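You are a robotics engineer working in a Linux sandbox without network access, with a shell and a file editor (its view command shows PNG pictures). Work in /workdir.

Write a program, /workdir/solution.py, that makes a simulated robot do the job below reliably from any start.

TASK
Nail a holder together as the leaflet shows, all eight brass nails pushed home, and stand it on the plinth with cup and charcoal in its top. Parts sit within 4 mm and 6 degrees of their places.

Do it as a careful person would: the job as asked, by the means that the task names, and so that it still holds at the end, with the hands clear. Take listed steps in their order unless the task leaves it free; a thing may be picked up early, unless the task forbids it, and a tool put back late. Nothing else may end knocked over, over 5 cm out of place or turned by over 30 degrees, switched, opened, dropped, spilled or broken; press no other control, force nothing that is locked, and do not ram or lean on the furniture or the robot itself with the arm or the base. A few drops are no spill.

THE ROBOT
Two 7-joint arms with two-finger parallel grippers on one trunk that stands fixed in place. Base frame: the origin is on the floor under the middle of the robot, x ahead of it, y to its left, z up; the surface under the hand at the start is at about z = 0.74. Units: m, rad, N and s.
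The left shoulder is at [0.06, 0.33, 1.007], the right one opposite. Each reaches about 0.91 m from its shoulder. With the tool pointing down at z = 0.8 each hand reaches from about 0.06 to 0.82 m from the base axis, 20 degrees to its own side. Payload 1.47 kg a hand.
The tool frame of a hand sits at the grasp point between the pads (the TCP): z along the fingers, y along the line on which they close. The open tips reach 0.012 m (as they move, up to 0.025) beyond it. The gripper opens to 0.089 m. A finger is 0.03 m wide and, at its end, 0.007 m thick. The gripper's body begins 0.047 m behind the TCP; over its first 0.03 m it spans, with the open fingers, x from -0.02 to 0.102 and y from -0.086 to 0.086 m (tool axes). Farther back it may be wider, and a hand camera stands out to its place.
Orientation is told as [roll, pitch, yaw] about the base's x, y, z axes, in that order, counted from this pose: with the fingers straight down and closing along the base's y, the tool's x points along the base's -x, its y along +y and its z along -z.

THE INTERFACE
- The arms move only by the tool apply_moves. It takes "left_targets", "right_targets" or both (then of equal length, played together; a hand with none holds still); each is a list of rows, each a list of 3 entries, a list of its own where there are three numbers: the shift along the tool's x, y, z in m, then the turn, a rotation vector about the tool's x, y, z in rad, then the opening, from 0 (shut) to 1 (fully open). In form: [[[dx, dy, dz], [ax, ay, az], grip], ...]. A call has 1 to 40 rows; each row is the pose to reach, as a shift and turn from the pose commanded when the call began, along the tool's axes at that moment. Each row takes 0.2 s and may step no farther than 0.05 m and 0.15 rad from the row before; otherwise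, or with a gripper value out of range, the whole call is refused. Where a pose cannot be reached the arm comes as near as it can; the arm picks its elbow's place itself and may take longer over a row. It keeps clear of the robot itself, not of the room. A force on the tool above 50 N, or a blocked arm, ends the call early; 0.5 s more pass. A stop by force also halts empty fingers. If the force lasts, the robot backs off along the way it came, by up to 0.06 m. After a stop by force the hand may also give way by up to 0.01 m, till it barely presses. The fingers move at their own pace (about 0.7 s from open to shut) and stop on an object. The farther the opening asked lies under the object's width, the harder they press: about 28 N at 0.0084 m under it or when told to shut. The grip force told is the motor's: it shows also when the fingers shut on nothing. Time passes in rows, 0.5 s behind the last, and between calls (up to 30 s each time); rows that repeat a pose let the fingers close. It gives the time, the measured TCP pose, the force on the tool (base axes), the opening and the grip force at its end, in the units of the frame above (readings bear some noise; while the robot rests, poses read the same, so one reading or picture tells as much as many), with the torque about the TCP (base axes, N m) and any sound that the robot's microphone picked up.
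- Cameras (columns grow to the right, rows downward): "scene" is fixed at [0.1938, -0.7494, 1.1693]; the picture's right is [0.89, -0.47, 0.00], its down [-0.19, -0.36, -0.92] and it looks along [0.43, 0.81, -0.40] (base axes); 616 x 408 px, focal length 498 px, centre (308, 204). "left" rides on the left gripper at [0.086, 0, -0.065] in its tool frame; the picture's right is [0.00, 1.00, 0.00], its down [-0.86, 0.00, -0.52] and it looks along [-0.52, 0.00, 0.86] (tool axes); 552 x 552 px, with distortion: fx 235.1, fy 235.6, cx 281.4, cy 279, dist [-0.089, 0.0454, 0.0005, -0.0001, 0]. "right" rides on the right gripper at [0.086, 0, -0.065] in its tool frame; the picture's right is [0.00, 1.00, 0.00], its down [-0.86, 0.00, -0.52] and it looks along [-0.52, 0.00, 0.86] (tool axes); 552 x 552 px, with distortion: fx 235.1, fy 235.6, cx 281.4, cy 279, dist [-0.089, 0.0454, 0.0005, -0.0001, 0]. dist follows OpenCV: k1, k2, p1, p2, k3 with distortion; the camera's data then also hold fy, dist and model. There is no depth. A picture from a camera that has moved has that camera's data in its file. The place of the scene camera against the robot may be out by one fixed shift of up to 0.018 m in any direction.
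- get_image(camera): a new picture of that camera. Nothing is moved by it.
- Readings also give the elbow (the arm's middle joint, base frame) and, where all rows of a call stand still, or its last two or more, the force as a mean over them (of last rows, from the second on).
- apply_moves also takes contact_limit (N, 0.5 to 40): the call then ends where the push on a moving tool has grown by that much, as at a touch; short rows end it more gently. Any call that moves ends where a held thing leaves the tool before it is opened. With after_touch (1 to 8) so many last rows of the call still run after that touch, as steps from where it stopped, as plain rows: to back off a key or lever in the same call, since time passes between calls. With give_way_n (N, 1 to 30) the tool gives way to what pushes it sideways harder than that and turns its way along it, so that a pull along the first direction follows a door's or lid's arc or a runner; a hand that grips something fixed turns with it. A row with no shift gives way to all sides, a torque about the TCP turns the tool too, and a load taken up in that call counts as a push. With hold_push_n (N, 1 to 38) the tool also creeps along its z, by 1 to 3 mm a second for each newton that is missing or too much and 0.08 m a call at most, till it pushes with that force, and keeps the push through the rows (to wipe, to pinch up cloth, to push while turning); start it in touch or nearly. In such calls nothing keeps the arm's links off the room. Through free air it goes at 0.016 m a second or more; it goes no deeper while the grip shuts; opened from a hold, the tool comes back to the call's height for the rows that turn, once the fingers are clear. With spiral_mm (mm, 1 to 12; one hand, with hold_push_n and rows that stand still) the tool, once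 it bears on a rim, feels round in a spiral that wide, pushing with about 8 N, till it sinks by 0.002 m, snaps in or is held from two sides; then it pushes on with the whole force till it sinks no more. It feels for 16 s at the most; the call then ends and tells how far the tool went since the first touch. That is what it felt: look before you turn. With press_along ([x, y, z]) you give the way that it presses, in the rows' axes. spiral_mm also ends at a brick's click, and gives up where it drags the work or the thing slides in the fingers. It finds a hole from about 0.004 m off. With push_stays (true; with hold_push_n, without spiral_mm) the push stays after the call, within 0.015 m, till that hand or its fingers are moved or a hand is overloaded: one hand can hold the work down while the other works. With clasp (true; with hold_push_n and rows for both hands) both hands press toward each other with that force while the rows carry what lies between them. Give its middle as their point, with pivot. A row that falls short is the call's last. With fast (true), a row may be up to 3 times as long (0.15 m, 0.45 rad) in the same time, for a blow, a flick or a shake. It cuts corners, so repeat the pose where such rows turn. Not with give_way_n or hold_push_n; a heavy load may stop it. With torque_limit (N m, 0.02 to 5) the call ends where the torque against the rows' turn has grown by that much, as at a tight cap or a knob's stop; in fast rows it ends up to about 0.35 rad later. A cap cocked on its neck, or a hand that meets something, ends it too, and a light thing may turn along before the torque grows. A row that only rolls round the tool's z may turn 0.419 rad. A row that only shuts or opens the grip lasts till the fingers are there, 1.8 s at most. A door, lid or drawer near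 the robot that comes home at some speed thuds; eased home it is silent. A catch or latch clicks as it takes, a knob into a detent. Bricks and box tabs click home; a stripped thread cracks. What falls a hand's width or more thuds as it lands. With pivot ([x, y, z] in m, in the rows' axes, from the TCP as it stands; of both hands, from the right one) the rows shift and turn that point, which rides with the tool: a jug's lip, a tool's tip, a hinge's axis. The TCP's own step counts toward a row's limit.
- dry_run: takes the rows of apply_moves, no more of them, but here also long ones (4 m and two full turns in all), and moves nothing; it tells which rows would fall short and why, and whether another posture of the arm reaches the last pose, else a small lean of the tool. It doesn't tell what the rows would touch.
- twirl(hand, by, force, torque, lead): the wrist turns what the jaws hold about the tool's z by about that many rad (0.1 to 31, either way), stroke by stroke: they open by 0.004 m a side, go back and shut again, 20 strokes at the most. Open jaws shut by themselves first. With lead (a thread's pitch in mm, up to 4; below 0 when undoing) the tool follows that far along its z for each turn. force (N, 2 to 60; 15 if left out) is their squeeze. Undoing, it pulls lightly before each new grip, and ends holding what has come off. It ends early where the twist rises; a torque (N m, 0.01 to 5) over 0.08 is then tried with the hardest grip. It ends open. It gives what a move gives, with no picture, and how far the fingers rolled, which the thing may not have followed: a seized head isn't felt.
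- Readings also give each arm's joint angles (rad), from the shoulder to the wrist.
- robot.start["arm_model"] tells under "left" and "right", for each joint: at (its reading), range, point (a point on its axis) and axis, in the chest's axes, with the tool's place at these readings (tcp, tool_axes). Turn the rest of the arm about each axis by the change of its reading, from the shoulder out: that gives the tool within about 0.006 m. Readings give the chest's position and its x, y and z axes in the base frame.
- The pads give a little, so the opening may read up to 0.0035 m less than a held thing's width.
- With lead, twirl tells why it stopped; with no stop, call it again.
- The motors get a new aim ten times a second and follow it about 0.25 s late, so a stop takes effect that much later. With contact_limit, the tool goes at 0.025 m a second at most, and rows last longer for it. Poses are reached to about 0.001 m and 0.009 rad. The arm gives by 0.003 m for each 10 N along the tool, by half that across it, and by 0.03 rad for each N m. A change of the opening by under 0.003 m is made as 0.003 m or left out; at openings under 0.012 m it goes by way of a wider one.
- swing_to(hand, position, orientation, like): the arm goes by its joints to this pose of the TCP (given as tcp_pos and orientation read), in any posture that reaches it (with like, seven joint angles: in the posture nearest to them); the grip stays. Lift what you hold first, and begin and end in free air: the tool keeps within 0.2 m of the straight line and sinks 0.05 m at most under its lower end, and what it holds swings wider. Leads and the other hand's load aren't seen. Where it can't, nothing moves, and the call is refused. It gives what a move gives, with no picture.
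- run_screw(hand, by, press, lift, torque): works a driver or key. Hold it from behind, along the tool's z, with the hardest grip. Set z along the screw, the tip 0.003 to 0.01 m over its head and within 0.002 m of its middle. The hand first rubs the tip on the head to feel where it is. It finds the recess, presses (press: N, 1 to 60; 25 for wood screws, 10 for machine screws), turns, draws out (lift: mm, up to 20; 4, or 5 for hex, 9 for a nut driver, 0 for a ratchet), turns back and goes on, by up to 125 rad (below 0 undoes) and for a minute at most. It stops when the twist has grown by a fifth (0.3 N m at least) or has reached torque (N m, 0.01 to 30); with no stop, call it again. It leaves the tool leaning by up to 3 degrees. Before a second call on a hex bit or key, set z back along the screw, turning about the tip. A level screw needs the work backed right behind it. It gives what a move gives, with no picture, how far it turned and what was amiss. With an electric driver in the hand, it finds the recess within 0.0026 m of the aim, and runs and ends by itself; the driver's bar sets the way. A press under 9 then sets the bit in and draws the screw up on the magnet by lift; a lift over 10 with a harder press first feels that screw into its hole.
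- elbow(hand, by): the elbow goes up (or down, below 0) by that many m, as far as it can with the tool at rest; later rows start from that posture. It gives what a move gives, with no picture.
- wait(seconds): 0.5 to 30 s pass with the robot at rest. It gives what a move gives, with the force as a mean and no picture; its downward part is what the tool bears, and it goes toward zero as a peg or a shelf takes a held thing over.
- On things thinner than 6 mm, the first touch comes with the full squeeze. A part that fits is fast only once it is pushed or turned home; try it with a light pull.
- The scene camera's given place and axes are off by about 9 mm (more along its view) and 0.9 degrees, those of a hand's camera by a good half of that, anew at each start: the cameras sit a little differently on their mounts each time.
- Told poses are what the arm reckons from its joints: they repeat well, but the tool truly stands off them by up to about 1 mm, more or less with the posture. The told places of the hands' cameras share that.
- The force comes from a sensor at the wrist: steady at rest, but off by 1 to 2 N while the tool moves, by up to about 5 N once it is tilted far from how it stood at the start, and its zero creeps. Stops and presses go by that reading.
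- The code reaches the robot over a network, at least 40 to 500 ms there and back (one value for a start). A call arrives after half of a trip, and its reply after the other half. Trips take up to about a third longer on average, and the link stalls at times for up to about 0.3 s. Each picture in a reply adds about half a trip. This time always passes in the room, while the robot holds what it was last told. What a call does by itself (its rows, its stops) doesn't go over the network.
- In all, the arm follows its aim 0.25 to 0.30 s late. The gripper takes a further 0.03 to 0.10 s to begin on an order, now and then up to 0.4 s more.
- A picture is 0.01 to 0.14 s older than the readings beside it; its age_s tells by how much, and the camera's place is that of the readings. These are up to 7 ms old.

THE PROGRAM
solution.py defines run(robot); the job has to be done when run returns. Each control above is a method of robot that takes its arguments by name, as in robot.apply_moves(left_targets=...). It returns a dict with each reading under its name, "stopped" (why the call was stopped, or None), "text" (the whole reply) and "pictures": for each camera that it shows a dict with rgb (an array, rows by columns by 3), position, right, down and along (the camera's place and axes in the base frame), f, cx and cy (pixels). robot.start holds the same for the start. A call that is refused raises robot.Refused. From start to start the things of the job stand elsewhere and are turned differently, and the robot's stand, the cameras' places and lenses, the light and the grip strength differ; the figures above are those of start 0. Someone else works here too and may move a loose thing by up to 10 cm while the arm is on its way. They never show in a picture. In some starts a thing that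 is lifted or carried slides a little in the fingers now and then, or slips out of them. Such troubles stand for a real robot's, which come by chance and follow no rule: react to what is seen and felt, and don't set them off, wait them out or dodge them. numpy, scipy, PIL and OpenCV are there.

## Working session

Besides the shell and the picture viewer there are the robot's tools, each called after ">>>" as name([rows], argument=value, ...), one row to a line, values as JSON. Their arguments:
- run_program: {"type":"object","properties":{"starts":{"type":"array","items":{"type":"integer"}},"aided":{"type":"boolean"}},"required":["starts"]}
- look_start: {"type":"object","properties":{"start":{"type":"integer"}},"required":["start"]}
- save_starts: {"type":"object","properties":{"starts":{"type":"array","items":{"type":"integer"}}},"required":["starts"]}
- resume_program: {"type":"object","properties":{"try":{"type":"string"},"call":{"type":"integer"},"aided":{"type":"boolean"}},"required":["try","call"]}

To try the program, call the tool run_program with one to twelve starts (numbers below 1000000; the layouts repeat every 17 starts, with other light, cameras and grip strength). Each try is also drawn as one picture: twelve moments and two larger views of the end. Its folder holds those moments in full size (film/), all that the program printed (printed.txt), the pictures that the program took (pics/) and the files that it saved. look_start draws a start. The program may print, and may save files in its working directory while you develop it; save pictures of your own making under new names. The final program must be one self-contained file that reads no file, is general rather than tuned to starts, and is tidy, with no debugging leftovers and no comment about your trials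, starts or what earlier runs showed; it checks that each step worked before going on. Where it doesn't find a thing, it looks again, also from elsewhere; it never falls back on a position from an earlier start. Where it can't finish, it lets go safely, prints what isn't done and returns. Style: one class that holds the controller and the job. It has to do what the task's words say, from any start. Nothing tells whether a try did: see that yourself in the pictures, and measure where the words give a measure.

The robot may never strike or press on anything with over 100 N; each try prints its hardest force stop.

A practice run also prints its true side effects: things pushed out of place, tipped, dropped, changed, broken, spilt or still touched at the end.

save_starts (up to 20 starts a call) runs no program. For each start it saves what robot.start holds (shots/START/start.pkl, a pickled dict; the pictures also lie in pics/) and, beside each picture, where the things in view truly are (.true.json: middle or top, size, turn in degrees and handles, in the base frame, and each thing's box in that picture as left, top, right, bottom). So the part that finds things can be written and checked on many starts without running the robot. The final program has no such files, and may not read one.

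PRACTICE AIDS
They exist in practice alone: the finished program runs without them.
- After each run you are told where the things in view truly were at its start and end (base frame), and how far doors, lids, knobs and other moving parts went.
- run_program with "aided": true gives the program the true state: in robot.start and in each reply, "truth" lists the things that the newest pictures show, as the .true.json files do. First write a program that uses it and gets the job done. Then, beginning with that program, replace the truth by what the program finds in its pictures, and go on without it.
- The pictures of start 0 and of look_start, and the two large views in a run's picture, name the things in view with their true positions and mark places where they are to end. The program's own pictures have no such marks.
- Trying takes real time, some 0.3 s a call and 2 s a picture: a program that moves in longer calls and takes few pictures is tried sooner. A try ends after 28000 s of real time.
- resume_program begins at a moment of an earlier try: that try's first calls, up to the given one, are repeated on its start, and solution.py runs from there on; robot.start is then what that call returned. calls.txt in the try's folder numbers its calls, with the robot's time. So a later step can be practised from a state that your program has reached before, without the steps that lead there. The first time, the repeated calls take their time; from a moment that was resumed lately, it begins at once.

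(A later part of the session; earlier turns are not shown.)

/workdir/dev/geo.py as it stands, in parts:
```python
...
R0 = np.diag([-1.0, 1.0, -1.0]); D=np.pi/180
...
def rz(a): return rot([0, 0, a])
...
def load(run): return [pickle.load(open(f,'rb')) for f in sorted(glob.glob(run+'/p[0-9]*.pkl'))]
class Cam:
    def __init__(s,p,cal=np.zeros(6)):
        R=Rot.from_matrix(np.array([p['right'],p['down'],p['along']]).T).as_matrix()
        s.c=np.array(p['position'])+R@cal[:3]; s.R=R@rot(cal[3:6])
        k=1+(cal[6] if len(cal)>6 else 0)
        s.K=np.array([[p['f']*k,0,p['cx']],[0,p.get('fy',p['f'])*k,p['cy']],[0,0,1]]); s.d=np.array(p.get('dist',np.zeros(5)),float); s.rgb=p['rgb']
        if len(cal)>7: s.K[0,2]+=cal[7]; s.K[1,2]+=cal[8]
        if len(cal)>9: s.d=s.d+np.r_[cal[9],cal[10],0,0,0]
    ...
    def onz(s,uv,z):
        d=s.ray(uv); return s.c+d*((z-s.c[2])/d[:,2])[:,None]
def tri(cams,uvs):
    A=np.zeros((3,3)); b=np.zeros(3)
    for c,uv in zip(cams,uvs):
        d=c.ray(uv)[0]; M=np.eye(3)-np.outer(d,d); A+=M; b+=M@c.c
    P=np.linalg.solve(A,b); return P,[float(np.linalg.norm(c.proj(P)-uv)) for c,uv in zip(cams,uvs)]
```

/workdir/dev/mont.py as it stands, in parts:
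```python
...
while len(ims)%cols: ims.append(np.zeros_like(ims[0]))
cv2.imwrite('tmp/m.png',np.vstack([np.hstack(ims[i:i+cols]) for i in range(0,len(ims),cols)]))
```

```bash
cd /workdir && sed -i "s/0,p\['cx'\]\]/0,p['cx']-.5]/; s/k,p\['cy'\]\]/k,p['cy']-.5]/" dev/geo.py && python3 dev/cal0.py runs/003_start0 | sed -n 7p; python3 - <<'E'
import sys; sys.path.insert(0,'dev')
from geo import *
for s in range(6):
    d=pickle.load(open(f'shots/{s}/start.pkl','rb'))
    for h in ('left','right'):
        R=Rot.from_euler('xyz',d[h+'_orientation']).as_matrix()@R0; c=Cam(d['pictures'][h])
        print(s,h,(R.T@(c.c-d[h+'_tcp_pos'])).round(4),(R.T@c.R)[:,2].round(4))
for p in load('runs/003_start0')[::3]:
    c=Cam(p); R=p['R']; print(p['cam'],(R.T@(c.c-p['tcp'])).round(4),(R.T@c.R)[:,2].round(4),p['age_s'])
E
cat > dev/crop.py <<'E'
import sys,pickle,cv2,numpy as np
# crop.py run cols size gamma idx:u,v,half ...  (unrotated, with pixel ticks)
run=sys.argv[1]; cols=int(sys.argv[2]); S=int(sys.argv[3]); gam=float(sys.argv[4]); ims=[]
for a in sys.argv[5:]:
    i,c=a.split(':'); u,v,h=map(int,c.split(','))
    im=pickle.load(open(f'{run}/p{int(i):03d}.pkl','rb'))['rgb'][:,:,::-1]
    k=S/(2*h); M=np.array([[k,0,-(u-h)*k],[0,k,-(v-h)*k]])
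    im=cv2.warpAffine((255*(im/255.)**gam).astype(np.uint8),M,(S,S),flags=cv2.INTER_CUBIC)
    st=10 if h<=50 else 20 if h<=120 else 50
    for t in range((u-h)//st*st,u+h,st):
        x=int((t-u+h)*k); cv2.line(im,(x,0),(x,6),(255,255,0)); cv2.putText(im,str(t),(x-10,17),0,0.35,(255,255,0))
        for w in range((v-h)//st*st,v+h,st): cv2.circle(im,(x,int((w-v+h)*k)),1,(255,255,0),-1)
    for t in range((v-h)//st*st,v+h,st):
        y=int((t-v+h)*k); cv2.putText(im,str(t),(1,y+4),0,0.35,(255,255,0))
    cv2.putText(im,i,(S-40,S-10),0,0.6,(0,255,255),2); ims.append(im)
while len(ims)%cols: ims.append(np.zeros_like(ims[0]))
cv2.imwrite('tmp/m.png',np.vstack([np.hstack(ims[i:i+cols]) for i in range(0,len(ims),cols)]))
E
python3 dev/crop.py runs/003_start0 3 600 0.6 7:282,180,85 8:280,215,100 7:280,390,105 16:290,310,120 18:110,350,90 6:270,400,90
```

```text
0.327 [ 2.8800e+00 -2.2800e+00 -4.4000e-01 -6.6800e+00  7.3700e+00 -3.7500e+00
0 left [ 0.0872  0.0006 -0.0641] [-0.5154 -0.0016  0.8569]
0 right [ 0.0865  0.0008 -0.065 ] [-0.5146 -0.0013  0.8574]
1 left [ 0.0869  0.0005 -0.0642] [-0.5158  0.0015  0.8567]
1 right [ 0.0863  0.0008 -0.0649] [-5.164e-01  6.000e-04  8.564e-01]
2 left [ 0.0869  0.0007 -0.0641] [-5.165e-01 -4.000e-04  8.563e-01]
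2 right [ 0.0867  0.0008 -0.0647] [-5.174e-01  4.000e-04  8.557e-01]
3 left [ 0.0867  0.0007 -0.0639] [-5.188e-01 -4.000e-04  8.549e-01]
3 right [ 0.0864  0.0006 -0.0653] [-5.188e-01  6.000e-04  8.549e-01]
4 left [ 0.087   0.0006 -0.0638] [-5.169e-01 -4.000e-04  8.560e-01]
4 right [ 0.0865  0.0006 -0.0652] [-0.5166 -0.0017  0.8562]
5 left [ 0.087   0.0006 -0.0636] [-5.157e-01 -7.000e-04  8.568e-01]
5 right [ 0.0864  0.001  -0.0654] [-5.158e-01  6.000e-04  8.567e-01]
left [ 0.0878  0.0003 -0.0636] [-0.5162 -0.0018  0.8564] 0.035
left [ 0.0868  0.0006 -0.0641] [-0.5152 -0.0014  0.8571] 0.025
left [ 0.087   0.0005 -0.064 ] [-5.142e-01 -6.000e-04  8.576e-01] 0.042
left [ 0.0869  0.0009 -0.0647] [-0.5151 -0.0011  0.8571] 0.046
left [ 0.0869  0.0007 -0.0639] [-5.152e-01 -5.000e-04  8.571e-01] 0.049
left [ 0.087   0.0002 -0.0636] [-5.163e-01 -7.000e-04  8.564e-01] 0.03
left [ 0.0868  0.0006 -0.0641] [-0.5146 -0.0018  0.8574] 0.033
left [ 0.0871  0.0006 -0.0638] [-0.5156 -0.001   0.8568] 0.026
right [ 0.0863  0.0011 -0.0656] [-5.162e-01 -5.000e-04  8.565e-01] 0.042
right [ 0.0864  0.0011 -0.0649] [-0.517  -0.0022  0.856 ] 0.049
```

View /workdir/tmp/m.png

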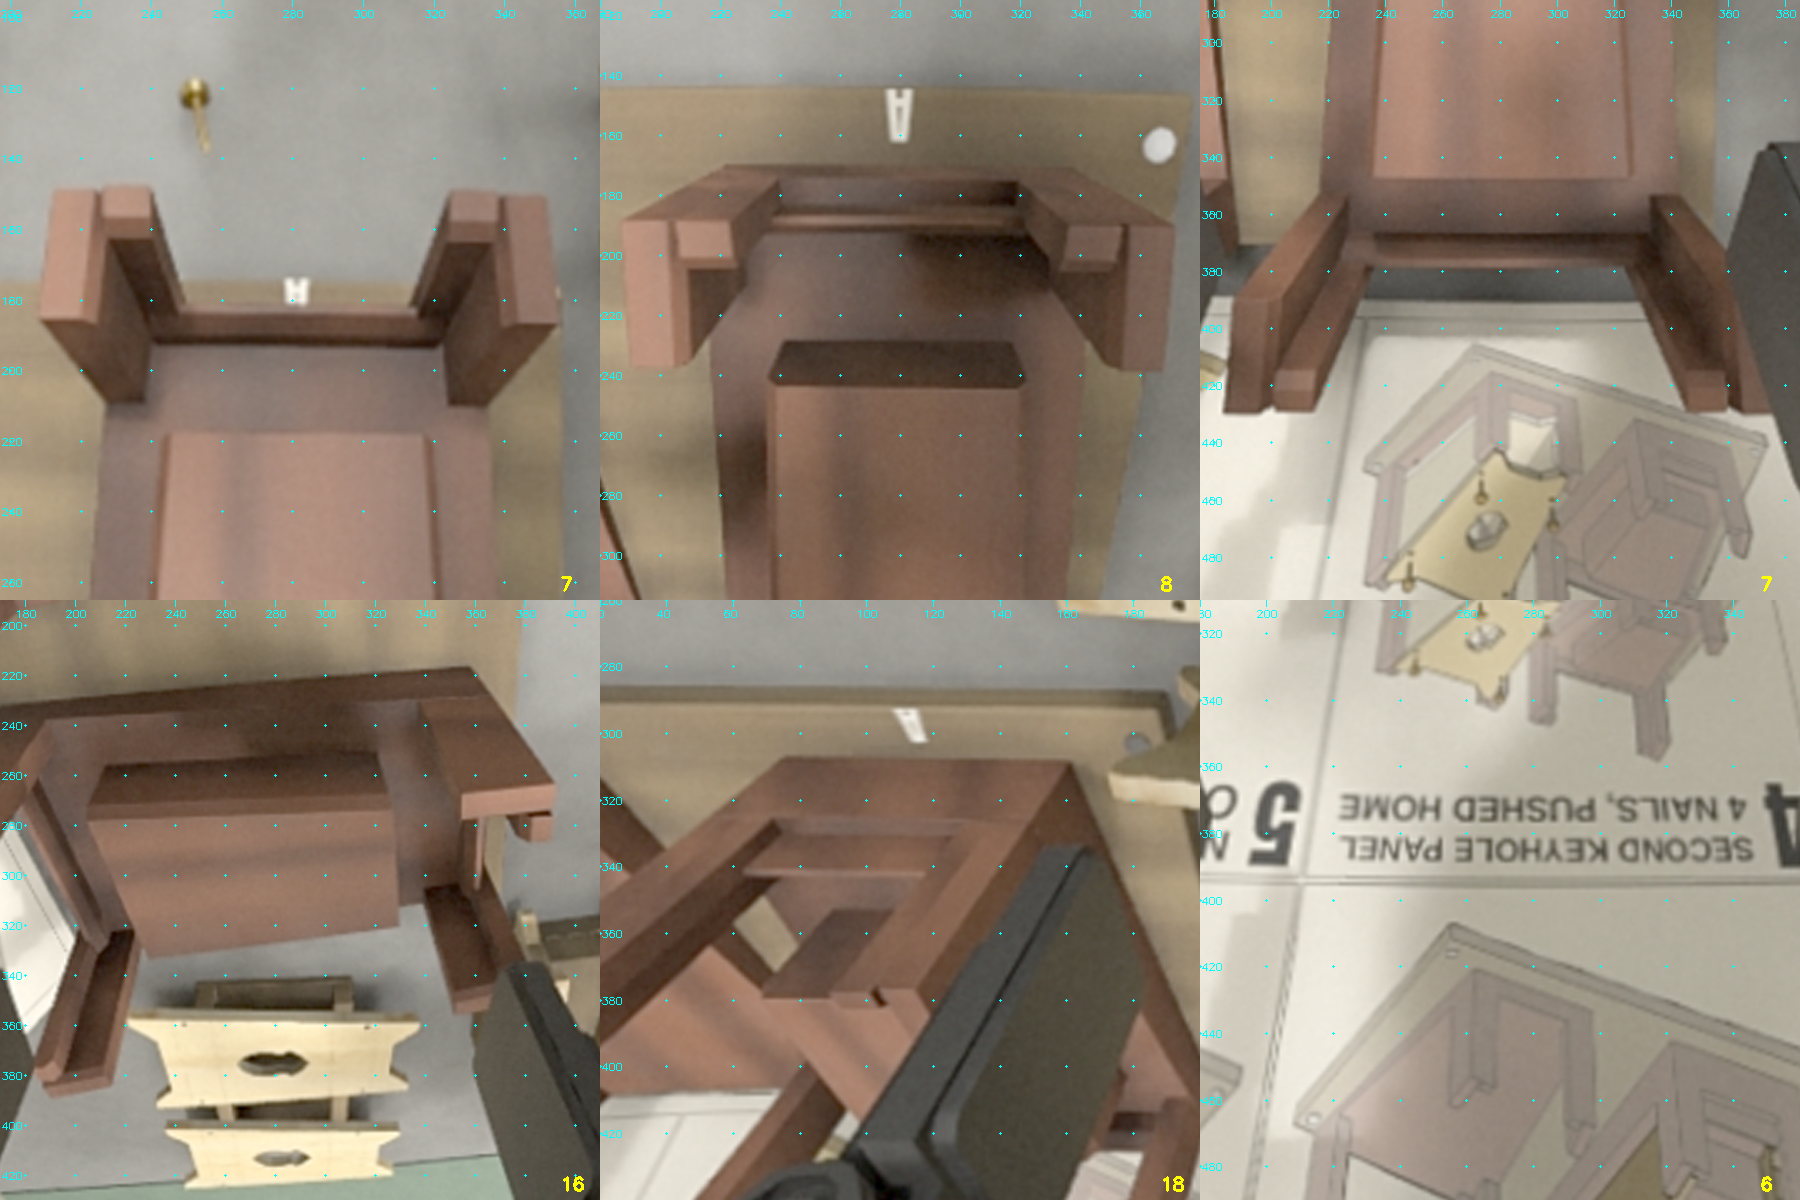

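```bash
cd /workdir && python3 dev/crop.py runs/003_start0 3 600 0.6 8:280,375,85 11:258,175,85 12:272,215,100 11:255,400,100 12:272,375,85 19:275,285,150
```

```text
(no output)
```

View /workdir/tmp/m.png

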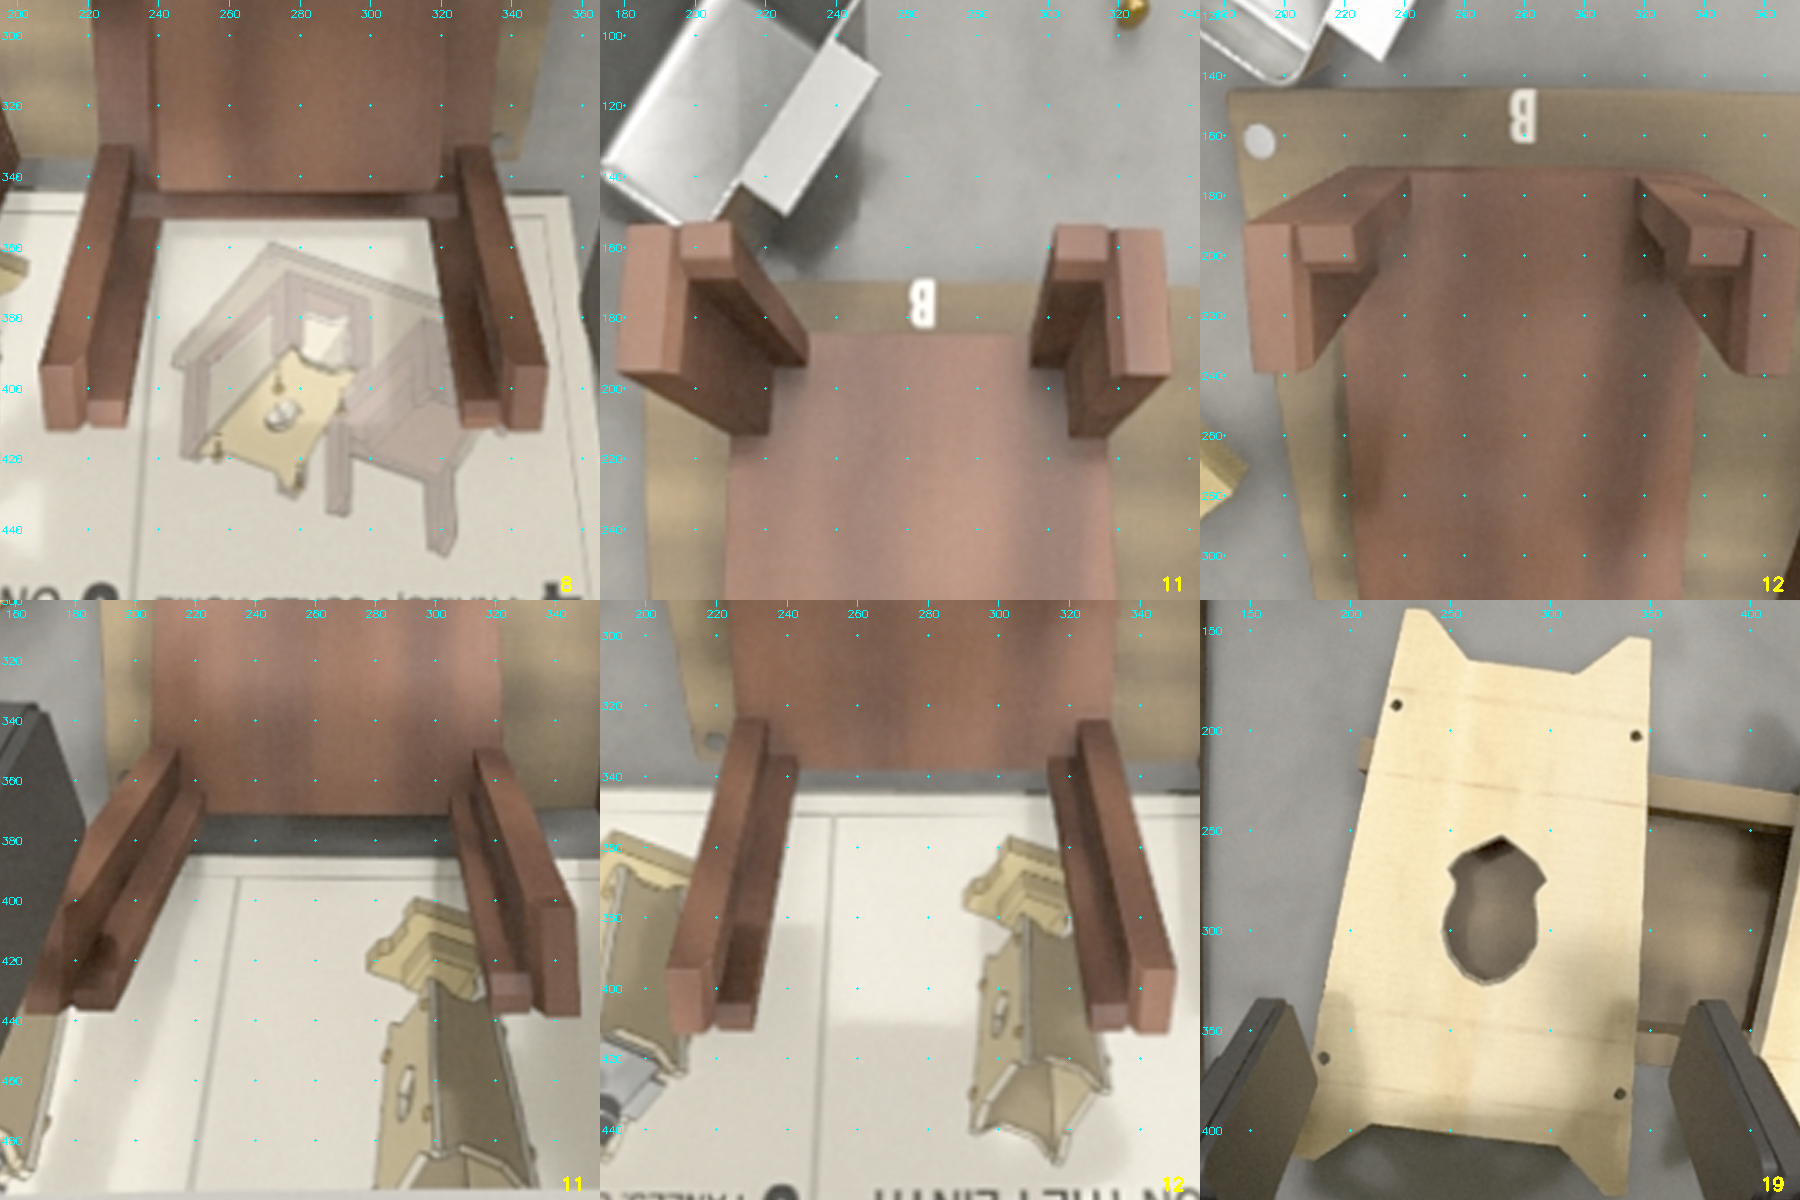

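```bash
cd /workdir && cat > dev/tri0.py <<'E'
import sys; sys.path.insert(0,'dev')
from geo import *
np.set_printoptions(suppress=True,linewidth=200)
ps=load('runs/003_start0'); cal=np.load('runs/003_start0/cal_left.npy'); C=[Cam(p,cal) for p in ps]
crops={'a':(7,282,180,85),'b':(8,280,215,100),'c':(7,280,390,105),'d':(16,290,310,120),'e':(18,110,350,90),'f':(8,280,375,85),'g':(11,258,175,85),'h':(12,272,215,100),'i':(11,255,400,100),'j':(12,272,375,85),'k':(19,275,285,150)}
def px(k,x,y):
    i,u,v,h=crops[k]; return C[i],np.array([u-h+x%600*h/300,v-h+y%600*h/300])
def T(name,*o):
    cs,uv=zip(*[px(*a) for a in o]); P,e=tri(cs,uv); print(f'{name:34s}',(P*1000).round(1),np.round(e,1))
T('A nearR side top outer near',('a',53,190),('b',624,222),('d',552,785))
T('A nearR side top outer far',('a',40,319),('b',630,367),('d',463,795))
T('A nearR side top inner far',('a',83,320),('b',672,367))
T('A nearR side chamf far',('a',98,322),('b',690,362))
T('A nearL side top outer near',('a',546,197),('b',1171,225),('e',916,989))
T('A nearL side top outer far',('a',557,324),('b',1163,371))
T('A nearL side top inner far',('a',511,324),('b',1124,371))
T('A nearL side chamf far',('a',497,324),('b',1106,364))
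T('A nearR end top near in',('a',150,186),('b',733,221))
T('A nearR end top near out',('a',104,186),('b',676,221))
T('A nearR end top far in',('a',150,218),('b',733,256))
T('A nearR end chamf in',('a',152,238),('b',738,268))
T('A nearL end chamf in',('a',448,241),('b',1058,271))
T('A nearR side bottom far inner',('a',143,403),('d',417,713))
T('A floor near L',('b',1075,171),('e',1036,820))
T('A floor near L bottom',('e',1071,761),('b',1062,178))
T('A core top near R',('a',172,433),('b',777,387),('d',391,810))
T('A core top near L',('a',424,436),('b',1019,388),('d',398,926))
T('A core bottom near R',('b',785,341),('d',380,750))
T('A core top far R',('c',1380,177),('f',160,190),('d',91,820))
T('A core top far L',('c',1627,180),('f',434,191),('d',148,955))
T('A near bar top',('a',300,313),('b',897,215))
T('A far bar top far',('c',1500,267),('f',297,218))
T('A farR side top outer near',('c',1237,299),('f',41,365))
T('A farR side top outer far',('c',1224,411),('f',47,429))
T('A farR side top inner far',('c',1260,412),('f',81,429))
T('A farR end top far in',('c',1312,410),('f',126,427))
T('A farL end top far in',('c',1688,410),('f',464,427))
T('A farL side top inner far',('c',1741,413),('f',510,429))
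T('A farR side bottom near inner',('c',1350,196),('f',133,145))
T('A farL side bottom near inner',('c',1650,196),('f',457,145))
T('A farL side bottom near outer',('c',1680,196),('f',490,146))
T('B nearR top outer near',('g',630,225),('h',1245,224))
T('B nearR top outer far',('g',618,372),('h',1253,372))
T('B nearL top outer near',('g',1161,230),('h',1799,228))
T('B nearL top outer far',('g',1170,375),('h',1790,375))
T('B farR top outer near',('i',63,908),('j',667,966))
T('B farL top outer near',('i',575,905),('j',1175,966))
T('B farL top outer far',('i',581,1016),('j',1170,1033))
T('B farL bottom near inner',('i',474,750),('j',1077,720))
T('B farR bottom near inner',('i',180,749),('j',768,719))
T('B nearR end bottom far in',('g',808,365),('h',1411,192))
T('B letter near',('g',935,279),('h',1535,90))
T('B letter far',('g',935,327),('h',1535,142))
T('screw farR',('i',127,777),('j',715,741))
for n,o in dict(screwnearL=('b',1159,145),screwnearR=('h',1259,141),farR=('j',715,741),basenearR=('h',1230,93),basefarR=('j',698,758),basenearL=('b',1192,97),basefarL=('f',517,159)).items():
    c,uv=px(*o); print(n,(c.onz(uv,0.748)*1000).round(1))
pts=[(1407,607),(1432,610),(1468,660),(1576,674),(1628,636),(1651,639),(1627,1196),(1603,1193),(1560,1146),(1370,1123),(1315,1160),(1396.5,705.5),(1636,736),(1323.5,1058),(1620,1094),(1502,834),(1448,870),(1546,880),(1441,925),(1539,930),(1486,985)]
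P=np.array([C[19].onz(px('k',*p)[1],0.7675)[0] for p in pts]); print((((P-[0.603,0.369,0])@rz(-7*D))[:,:2]*1000).round(1).tolist())
E
python3 dev/tri0.py; python3 dev/crop.py runs/003_start0 3 600 0.7 17:280,290,165 21:275,195,95 28:277,285,25
```

```text
A nearR side top outer near        [496.  150.2 832.9] [0.9 1.4 1.3]
A nearR side top outer far         [519.9 148.1 834.6] [0.9 1.4 0.6]
A nearR side top inner far         [520.  155.1 833.2] [0.9 1.1]
A nearR side chamf far             [519.7 157.7 831.4] [0.5 0.6]
A nearL side top outer near        [495.8 239.6 831.1] [0.8 1.6 0.9]
A nearL side top outer far         [520.1 241.1 833.5] [0.2 0.2]
A nearL side top inner far         [520.1 233.4 833.5] [1.3 1.5]
A nearL side chamf far             [519.6 230.9 831.7] [0.7 0.8]
A nearR end top near in            [495.4 167.7 833. ] [0.5 0.7]
A nearR end top near out           [495.3 158.9 833. ] [0.1 0.2]
A nearR end top far in             [501.  167.3 832.4] [0.1 0.1]
A nearR end chamf in               [503.5 167.4 830. ] [0. 0.]
A nearL end chamf in               [503.7 221.6 830.1] [0.5 0.6]
A nearR side bottom far inner      [519.  156.  774.1] [0.5 0.5]
A floor near L                     [496.6 237.4 774.4] [4.8 3.6]
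A floor near L bottom              [499.  237.9 749. ] [0.3 0.3]
A core top near R                  [534.5 168.6 809.2] [0.2 0.9 0.7]
A core top near L                  [534.6 220.8 808.8] [0.3 0.9 0.5]
A core bottom near R               [533.8 165.6 779.1] [0.5 0.5]
A core top far R                   [630.8 161.1 803.1] [1.4 1.1 0.9]
A core top far L                   [632.2 228.7 801.9] [0.5 0.5 0.4]
A near bar top                     [501.8 194.5 790. ] [0.7 0.8]
A far bar top far                  [665.4 194.4 781.6] [0.1 0.1]
A farR side top outer near         [646.6 137.5 841.3] [0.5 0.4]
A farR side top outer far          [670.5 135.  842.9] [0.1 0.1]
A farR side top inner far          [670.7 142.9 842.7] [0.2 0.1]
A farR end top far in              [670.4 153.8 842.2] [0.1 0. ]
A farL end top far in              [670.4 234.7 842.1] [0. 0.]
A farL side top inner far          [671.  246.  842.4] [0.2 0.2]
A farR side bottom near inner      [648.  146.2 769.7] [0.3 0.2]
A farL side bottom near inner      [647.7 242.  769.7] [0.2 0.2]
A farL side bottom near outer      [647.5 251.6 770.2] [0.1 0.1]
B nearR top outer near             [495.   -0.4 831.4] [0. 0.]
B nearR top outer far              [519.8  -2.8 832.9] [0.7 0.7]
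B nearL top outer near             [495.2  89.6 830.3] [0.3 0.3]
B nearL top outer far              [519.9  91.5 832.8] [0.6 0.6]
B farR top outer near              [652.  -12.3 836.1] [5.4 4.2]
B farL top outer near              [646.7 101.4 840.2] [0.5 0.4]
B farL top outer far               [671.7 103.8 842.1] [0.1 0. ]
B farL bottom near inner           [648.4  91.6 756.6] [0.3 0.3]
B farR bottom near inner           [649.   -4.4 756.1] [0. 0.]
B nearR end bottom far in          [500.9  15.4 758.1] [0.3 0.3]
B letter near                      [477.6  47.2 752.9] [0.2 0.2]
B letter far                       [489.6  47.3 751.7] [0.1 0.1]
screw farR                         [659.6 -22.7 755.1] [0.2 0.1]
screwnearL [[490.1 262.8 748. ]]
screwnearR [[489.4 -24.9 748. ]]
farR [[666.3 -25.  748. ]]
basenearR [[478.1 -30.4 748. ]]
basefarR [[674.2 -31.9 748. ]]
basenearL [[478.6 269.4 748. ]]
basefarL [[675.  268.5 748. ]]
[[-78.5, -35.2], [-78.4, -28.1], [-65.3, -16.1], [-65.4, 14.3], [-78.4, 27.5], [-78.5, 34.1], [78.9, 47.7], [78.8, 40.7], [66.3, 26.7], [66.5, -27.2], [79.4, -41.6], [-50.1, -34.2], [-50.3, 33.0], [49.8, -42.3], [49.5, 41.5], [-18.3, -0.5], [-6.6, -14.0], [-7.3, 13.0], [8.5, -14.0], [6.5, 12.9], [23.4, 0.3]]
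```

View /workdir/tmp/m.png

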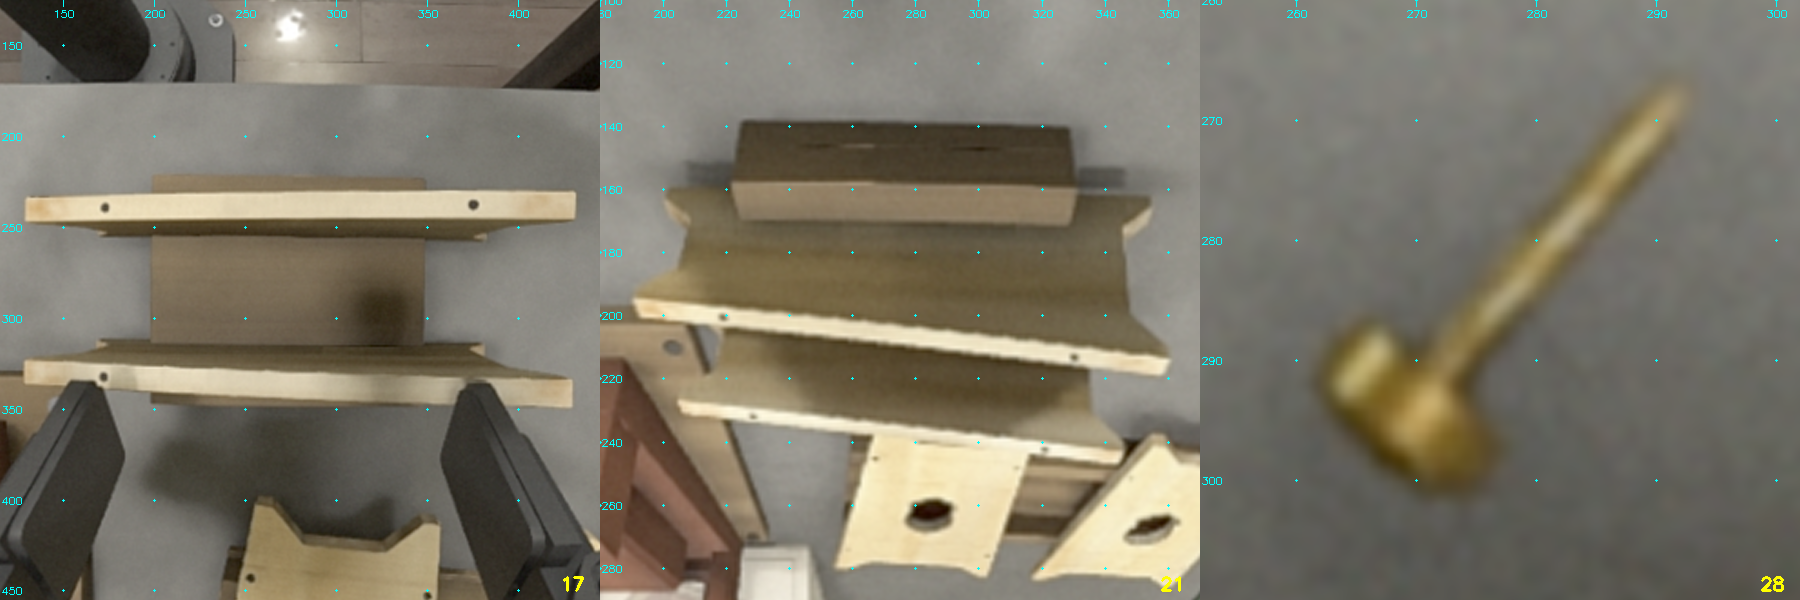

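```bash
cd /workdir && mkdir -p src && cat > src/a_math.py <<'E'
import itertools
from types import SimpleNamespace

import cv2
import numpy as np
from scipy.spatial import ConvexHull
from scipy.spatial.transform import Rotation

MM = 0.001
DEG = np.pi / 180
LEFT, RIGHT = "left", "right"
OTHER = {LEFT: RIGHT, RIGHT: LEFT}


# Poses are 4 x 4 matrices.

def shift(x=0.0, y=0.0, z=0.0):
    pose = np.eye(4)
    pose[:3, 3] = x, y, z
    return pose


def turn(x=0.0, y=0.0, z=0.0):
    pose = np.eye(4)
    pose[:3, :3] = cv2.Rodrigues(np.array([x, y, z], float))[0]
    return pose


def inverse(pose):
    out = np.eye(4)
    out[:3, :3] = pose[:3, :3].T
    out[:3, 3] = -pose[:3, 3] @ pose[:3, :3]
    return out


def rotvec(pose):
    return Rotation.from_matrix(pose[:3, :3]).as_rotvec()


def carry(pose, points):
    return np.asarray(points, float) @ pose[:3, :3].T + pose[:3, 3]


def placed(pose, position):
    out = pose.copy()
    out[:3, 3] = position
    return out


def heading(pose):
    return np.arctan2(pose[1, 0], pose[0, 0])


def norm(v):
    return np.linalg.norm(v, axis=-1)


def unit(v):
    return v / np.maximum(norm(v), 1e-12)[..., None]


def dot(a, b):
    return (a * b).sum(-1)


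def wrap(angle):
    return (angle + np.pi) % (2 * np.pi) - np.pi


DOWN = np.diag([-1.0, 1.0, -1.0, 1.0])


# Arm kinematics, from the model that the robot tells.

def arm_from(model, chest):
    tool = np.eye(4)
    tool[:3, :3] = Rotation.from_matrix(np.transpose(model["tool_axes"])).as_matrix()
    tool[:3, 3] = model["tcp"]
    return SimpleNamespace(at=np.array(model["at"]), range=np.array(model["range"]), tool=chest @ tool,
                           point=carry(chest, model["point"]), axis=unit(np.array(model["axis"]) @ chest[:3, :3].T))


def hinge(arm, joint, angles):
    """The motions of one joint turned by each of the angles."""
    out = np.tile(np.eye(4), (len(angles), 1, 1))
    skew = np.cross(np.eye(3), arm.axis[joint])
    out[:, :3, :3] += np.sin(angles)[:, None, None] * skew + (1 - np.cos(angles))[:, None, None] * (skew @ skew)
    out[:, :3, 3] = arm.point[joint] - out[:, :3, :3] @ arm.point[joint]
    return out


def each(motions, point):
    return motions[:, :3, :3] @ point + motions[:, :3, 3]


def forward(arm, postures):
    """Tool poses, elbows and wrists for rows of joint angles."""
    change = np.atleast_2d(postures) - arm.at
    chain = list(itertools.accumulate((hinge(arm, j, change[:, j]) for j in range(7)), np.matmul))
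    return chain[6] @ arm.tool, each(chain[2], arm.point[3]), each(chain[3], arm.point[4])


def angle_about(axis, a, b):
    return np.arctan2(dot(np.cross(a, b), axis), dot(a, b) - dot(a, axis) * dot(b, axis))


def two_hinges(first, second, a, b, branch):
    """Angles about two axes at right angles that take a to b, and whether there are any."""
    along_first, along_second = dot(b, first), dot(a, second)
    rest = dot(b, b) - along_first ** 2 - along_second ** 2
    between = (along_first[:, None] * first + along_second[:, None] * second
               + (branch * np.sqrt(np.maximum(rest, 0)))[:, None] * np.cross(first, second))
    return angle_about(first, between, b), angle_about(second, a, between), rest >= 0


def postures_for(arm, pose, count=180):
    """Rows of joint angles that reach the pose, spread over the arm's self-motion."""
    shoulder, elbow, wrist = arm.point[0], arm.point[3], arm.point[4]
    last = np.linspace(*arm.range[6], count) - arm.at[6]
    six = pose @ inverse(arm.tool) @ hinge(arm, 6, -last)
    upper, fore = shoulder - elbow, wrist - elbow
    cosine = (dot(upper, upper) + dot(fore, fore) - norm(each(six, wrist) - shoulder) ** 2) / (2 * norm(upper) * norm(fore))
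    pick = np.repeat(np.flatnonzero(abs(cosine) < 1), 4)
    if not len(pick):
        return np.zeros((0, 7))
    six, q = six[pick], np.zeros((len(pick), 7))
    bend = angle_about(arm.axis[3], upper, fore)
    q[:, 6], q[:, 3] = last[pick], np.sign(bend) * np.arccos(cosine[pick]) - bend
    q[:, 5], q[:, 4], good = two_hinges(-arm.axis[5], -arm.axis[4], each(hinge(arm, 3, -q[:, 3]), shoulder) - wrist,
                                        each(np.linalg.inv(six), shoulder) - wrist, np.resize([1, 1, -1, -1], len(q)))
    ball = (six @ hinge(arm, 5, -q[:, 5]) @ hinge(arm, 4, -q[:, 4]) @ hinge(arm, 3, -q[:, 3]))[:, :3, :3]
    q[:, 0], q[:, 1], _ = two_hinges(arm.axis[0], arm.axis[1], np.tile(arm.axis[2], (len(q), 1)),
                                     ball @ arm.axis[2], np.resize([1, -1], len(q)))
    rest = (hinge(arm, 1, -q[:, 1]) @ hinge(arm, 0, -q[:, 0]))[:, :3, :3] @ ball
    q[:, 2] = angle_about(arm.axis[2], arm.axis[1], rest @ arm.axis[1])
    middle = arm.range.mean(1)
    q = wrap(q + arm.at - middle) + middle
    return q[good & (q > arm.range[:, 0]).all(1) & (q < arm.range[:, 1]).all(1)]
E
cat > dev/t1.py <<'E'
import pickle,time,os
np.set_printoptions(suppress=True,linewidth=200)
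class B:
    def __init__(s,robot):
        s.r=robot; s.last=dict(robot.start); s.n=0
        ch=np.eye(4); ch[:3,3]=s.last['chest position']
        s.arm={h:arm_from(s.last['arm_model'][h],ch) for h in OTHER}
        s.cmd={h:s.pose(h) for h in OTHER}; s.g={h:1.0 for h in OTHER}
    def pose(s,h):
        T=np.eye(4); T[:3,:3]=Rotation.from_euler('xyz',s.last[h+'_orientation']).as_matrix(); T=T@DOWN; T[:3,3]=s.last[h+'_tcp_pos']; return T
    def q(s,h): return np.array(s.last[h+'_joint angles'])
    def best(s,h,T):
        a=s.arm[h]; Q=postures_for(a,T,360)
        if not len(Q): return None
        m=np.minimum(Q-a.range[:,0],a.range[:,1]-Q)
        c=(np.maximum(0.5-m,0)**2).sum(1)*20+0.3*Q[:,2]**2+0.15*Q[:,4]**2+0.05*((Q-s.q(h))**2).sum(1)
        return Q[np.argmin(c)]
    def rep(s,h,tag,rep):
        t0=s.last['clock']; s.last.update(rep); T=s.pose(h); C=s.cmd[h]
        print(tag,h,'err',((T[:3,3]-C[:3,3])*1000).round(1),(rotvec(T@inverse(C))*1000).round(0),'fk',((forward(s.arm[h],s.q(h))[0][0,:3,3]-T[:3,3])*1000).round(1),'F',rep[h+'_force'],'w',rep[h+'_width'],rep[h+'_finger_force'],rep['stopped'],'q',s.q(h).round(2),'dt',round(rep['clock']-t0,1))
        return rep
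    def swing(s,h,T):
        q=s.best(h,T)
        if q is None: print('unreachable',h,T[:3,3]); return
        try: rep=s.r.swing_to(hand=h,position=T[:3,3].tolist(),orientation=Rotation.from_matrix((T@DOWN)[:3,:3]).as_euler('xyz').tolist(),like=q.tolist())
        except s.r.Refused as e: print('REFUSED',e,q.round(2)); return
        s.cmd[h]=T; s.rep(h,'swing',rep); print('    dq',(s.q(h)-q).round(2)); return rep
    def rows(s,h,T,step=0.045,hold=0):
        d=inverse(s.cmd[h])@T; p=d[:3,3]; w=rotvec(d); n=int(max(1,np.ceil(norm(p)/step),np.ceil(norm(w)/0.13)))
        rows=[[(p*(i+1)/n).tolist(),(w*(i+1)/n).tolist(),float(s.g[h])] for i in range(n)]
        return rows+[rows[-1]]*hold
    def move(s,h,T=None,g=None,step=0.045,hold=0,**kw):
        if T is None: T=s.cmd[h]
        if g is not None: s.g[h]=g
        rep=s.r.apply_moves(**{h+'_targets':s.rows(h,T,step,hold)},**kw); s.cmd[h]=T; s.rep(h,'move',rep)
        if rep['stopped']: s.cmd[h]=s.pose(h)
        return rep
    def pic(s,c,name=None):
        rep=s.r.get_image(camera=c); p=dict(rep['pictures'][c]); p['name']=name; p['cam']=c
        p['T']={h:s.pose(h) for h in OTHER}; p['w']={h:s.last[h+'_width'] for h in OTHER}; p['truth']=rep.get('truth')
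        pickle.dump(p,open(f'p{s.n:03d}.pkl','wb')); s.n+=1
        return p
def aim(target,dist,yaw,pitch):
    T=turn(z=yaw*DEG)@turn(y=pitch*DEG)@DOWN
    return placed(T,np.array(target)-T[:3,:3]@(np.array([-0.516,0,0.856])*dist+[0.0868,0,-0.0643]))
E
cat src/a_math.py dev/t1.py > solution.py; cat >> solution.py <<'E'
def run(robot):
    b=B(robot); print(os.getcwd(), os.listdir('.')); t0=time.time()
    rng=np.random.default_rng(0)
    b.swing(LEFT,shift(0.55,0.19,0.95)@turn(z=np.pi)@DOWN)
    base=b.cmd[LEFT]
    for i in range(4): b.move(LEFT,shift(*rng.normal(0,0.02,3))@base)
    b.move(LEFT); b.move(LEFT)
    for i in range(4): b.move(LEFT,shift(*rng.normal(0,0.02,3))@base,hold=2)
    b.move(LEFT,base)
    for i in range(6): b.move(LEFT,shift(0.0003*i,0,0)@base)
    for i in range(6): b.move(LEFT,shift(0.0015-0.0003*i,0.0003*i,0)@base)
    print('real',time.time()-t0)
    # hands look at each other
    HR=shift(0.38,0,1.0)@turn(x=45*DEG)@turn(z=90*DEG)@DOWN
    b.swing(RIGHT,HR); b.move(RIGHT,g=0)
    head=HR@shift(-0.022,0,0.020)
    HL=head@turn(y=90*DEG)@turn(z=-90*DEG)@shift(0,0,-0.023)
    print(HR.round(2),HL.round(2))
    b.swing(LEFT,HL@shift(0,0,-0.08)); b.pic(LEFT); b.pic(RIGHT); b.pic('scene')
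    b.move(LEFT,HL@shift(0,0,-0.03),g=0.18); b.pic(LEFT); b.pic(RIGHT)
    print(robot.dry_run(left_targets=b.rows(LEFT,HL@shift(0,0,0.008),0.002))['text'])
    r=b.move(LEFT,HL,contact_limit=4); print(r['text'][-300:]); b.pic(LEFT); b.pic(RIGHT); b.pic('scene')
    b.move(LEFT,HL@shift(0,0,-0.1),g=1)
    # side views of the right hand
    b.swing(RIGHT,shift(0.40,-0.08,0.9)@turn(z=180*DEG)@DOWN)
    b.swing(LEFT,aim([0.42,-0.08,0.97],0.26,270,-59)); b.pic(LEFT)
    b.swing(RIGHT,shift(0.40,-0.08,0.9)@turn(z=90*DEG)@DOWN); b.pic(LEFT)
    for g in (0.2,0.5,1): b.move(RIGHT,g=g); b.pic(LEFT); b.pic(RIGHT)
    b.swing(RIGHT,shift(0.40,-0.3,1.0)@turn(z=90*DEG)@DOWN)
    print('real',time.time()-t0)
    b.swing(LEFT,shift(0.5,0.19,1.0)@turn(z=270*DEG)@DOWN)
    for y in (0.195,0.045):
        for yaw in (350,270,180,90,20)[::1 if y>0.1 else -1]:
            b.swing(LEFT,shift(0.57,y,0.90)@turn(z=yaw*DEG)@DOWN); b.pic(LEFT)
    print('real',time.time()-t0)
E
```

```text
(no output)
```

>>> run_program(starts=[0], aided=true)

```text
start 0: the program ran to its end; ended at 100 s after 75 calls; force stops 0; side effects: none; picture: runs/004_start0/film.png
truly, at the start (base frame, m): small plinth middle [0.582, -0.112, 0.76], turned -143.0 degrees; drilled side panel middle [0.466, 0.355, 0.78], turned -90.0 degrees; drilled side panel middle [0.418, 0.355, 0.78], turned -90.0 degrees; drilled keyhole panel middle [0.603, 0.369, 0.764], turned 173.0 degrees; drilled keyhole panel middle [0.618, 0.493, 0.764], turned 173.0 degrees; tin cup middle [0.433, -0.009, 0.76], turned 56.0 degrees; charcoal tablet middle [0.487, -0.308, 0.748], turned 15.0 degrees; brass dome nail middle [0.419, -0.341, 0.744], turned 139.0 degrees; brass dome nail middle [0.769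, -0.264, 0.744], turned -87.0 degrees; brass dome nail middle [0.659, -0.259, 0.744], turned 104.0 degrees; brass dome nail middle [0.396, 0.097, 0.744], turned -157.0 degrees; brass dome nail middle [0.663, -0.347, 0.744], turned -26.0 degrees; brass dome nail middle [0.427, 0.167, 0.744], turned 12.0 degrees; brass dome nail middle [0.605, -0.25, 0.744], turned -136.0 degrees; nail block middle [0.462, -0.17, 0.746], turned -90.0 degrees; slotted block middle [0.442, 0.355, 0.754], turned -90.0 degrees
truly, at the end (base frame, m): small plinth middle [0.582, -0.112, 0.76], turned -143.0 degrees; drilled side panel middle [0.466, 0.355, 0.78], turned -90.0 degrees; drilled side panel middle [0.418, 0.355, 0.78], turned -90.0 degrees; drilled keyhole panel middle [0.603, 0.369, 0.764], turned 173.0 degrees; drilled keyhole panel middle [0.618, 0.493, 0.764], turned 173.0 degrees; tin cup middle [0.433, -0.009, 0.76], turned 56.0 degrees; charcoal tablet middle [0.487, -0.308, 0.748], turned 15.0 degrees; brass dome nail middle [0.419, -0.341, 0.744], turned 139.0 degrees; brass dome nail middle [0.769, -0.264, 0.744], turned -87.0 degrees; brass dome nail middle [0.659, -0.259, 0.744], turned 104.0 degrees; brass dome nail middle [0.396, 0.097, 0.744], turned -157.0 degrees; brass dome nail middle [0.663, -0.347, 0.744], turned -26.0 degrees; brass dome nail middle [0.427, 0.167, 0.744], turned 12.0 degrees; brass dome nail middle [0.684, -0.178, 0.744], turned -83.0 degrees; brass dome nail middle [0.605, -0.25, 0.744], turned -136.0 degrees; leaflet middle [0.79, 0.081, 0.873], turned -90.0 degrees
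2.3
swing right err [0.4 1.  0. ] [-2.  2.  2.] fk [-0.  -0.3 -0.2] F [0.3, 0.2, -0.1] w 0.0887 0.0 None q [ 0.21 -0.46 -0.1   2.38 -0.05  1.22  1.7 ] dt 3.3
    dq [ 0.03  0.   -0.02 -0.   -0.01  0.    0.01]
real 43.06640148162842
swing left err [ 0.4  0.1 -0.5] [ 2. -0. -0.] fk [ 0.3 -0.3  0.2] F [0.0, -0.1, -0.1] w 0.0887 0.0 None q [ 0.23 -0.04  0.08  2.    0.    1.19  1.88] dt 2.3
    dq [-0.12  0.    0.12 -0.    0.   -0.   -0.  ]
swing left err [-0.2 -0.5  0.3] [ 5. -1. -3.] fk [ 0.2  0.1 -0.2] F [0.0, 0.1, -0.1] w 0.0887 0.2 None q [ 1.39  0.95 -1.51  1.84  0.97  1.36  2.6 ] dt 2.8
    dq [ 0.    0.03 -0.02 -0.01  0.03  0.02 -0.01]
swing left err [ 0.6 -0.2  0.8] [-2. -2. -0.] fk [ 0.3  0.4 -0.5] F [-0.2, 0.1, -0.3] w 0.0887 0.1 None q [ 0.53  0.27 -0.3   1.91  0.1   0.97  1.76] dt 2.8
    dq [-0.01  0.    0.01 -0.   -0.    0.    0.  ]
swing left err [-0.1  0.   0.1] [ 3. -2.  2.] fk [ 0.  -0.4  0.1] F [0.0, -0.1, 0.1] w 0.0887 0.1 None q [ 0.36  0.26 -0.11  1.92  0.03  0.97  0.24] dt 3.2
    dq [ 0.05  0.   -0.05 -0.    0.01  0.   -0.01]
swing left err [0.2 0.2 0.1] [ 2. -4. -2.] fk [-0.2  0.2 -0.9] F [0.0, 0.1, 0.0] w 0.0887 0.0 None q [ 0.19  0.26  0.08  1.92 -0.03  0.96 -1.3 ] dt 3.2
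    dq [-0.03 -0.    0.03  0.   -0.01 -0.01  0.01]
swing left err [-0.4 -0.5  0.3] [ 3. -1. -0.] fk [ 0.3  0.5 -0.2] F [0.0, 0.1, -0.2] w 0.0887 0.0 None q [ 0.16  0.26  0.11  1.92 -0.04  0.97 -2.51] dt 2.8
    dq [-0.07 -0.    0.08  0.   -0.03 -0.    0.02]
swing left err [0.3 0.8 0.2] [ 3. -1.  2.] fk [-0.3 -0.7 -0.2] F [0.0, 0.1, -0.1] w 0.0887 0.1 None q [ 0.48  0.44  0.04  1.65 -0.02  1.05 -2.27] dt 2.6
    dq [-0.   -0.    0.01  0.   -0.01 -0.    0.  ]
swing left err [-0.1  0.2  0.4] [-2.  2.  2.] fk [ 0.7  0.7 -0.2] F [-0.3, 0.0, -0.2] w 0.0887 0.0 None q [ 0.56  0.44 -0.07  1.65  0.04  1.05 -1.08] dt 3.6
    dq [ 0.01  0.   -0.01 -0.    0.01  0.   -0.  ]
swing left err [-0.2  0.3  0.1] [ 3. -1.  3.] fk [ 0.3 -0.9 -0. ] F [0.0, 0.1, -0.1] w 0.0887 0.1 None q [ 0.58  0.44 -0.08  1.65  0.04  1.05  0.49] dt 3.2
    dq [ 0.  0. -0. -0. -0.  0.  0.]
swing left err [-0.3  0.   0.3] [-2.  2. -0.] fk [-0.  -1.2 -0.2] F [-0.1, 0.1, 0.0] w 0.0887 0.2 None q [ 0.59  0.44 -0.1   1.65  0.05  1.05  2.05] dt 3.3
    dq [ 0.    0.   -0.   -0.    0.01  0.   -0.  ]
swing left err [ 0.  -0.3 -0.1] [-2.  0.  2.] fk [ 0.1 -0.1 -0.5] F [-0.3, 0.1, -0.1] w 0.0887 0.0 None q [-0.03  0.54  0.67  1.64 -0.36  1.1  -2.57] dt 6.6
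    dq [-0.  0.  0. -0. -0.  0.  0.]
real 68.8664903640747
```

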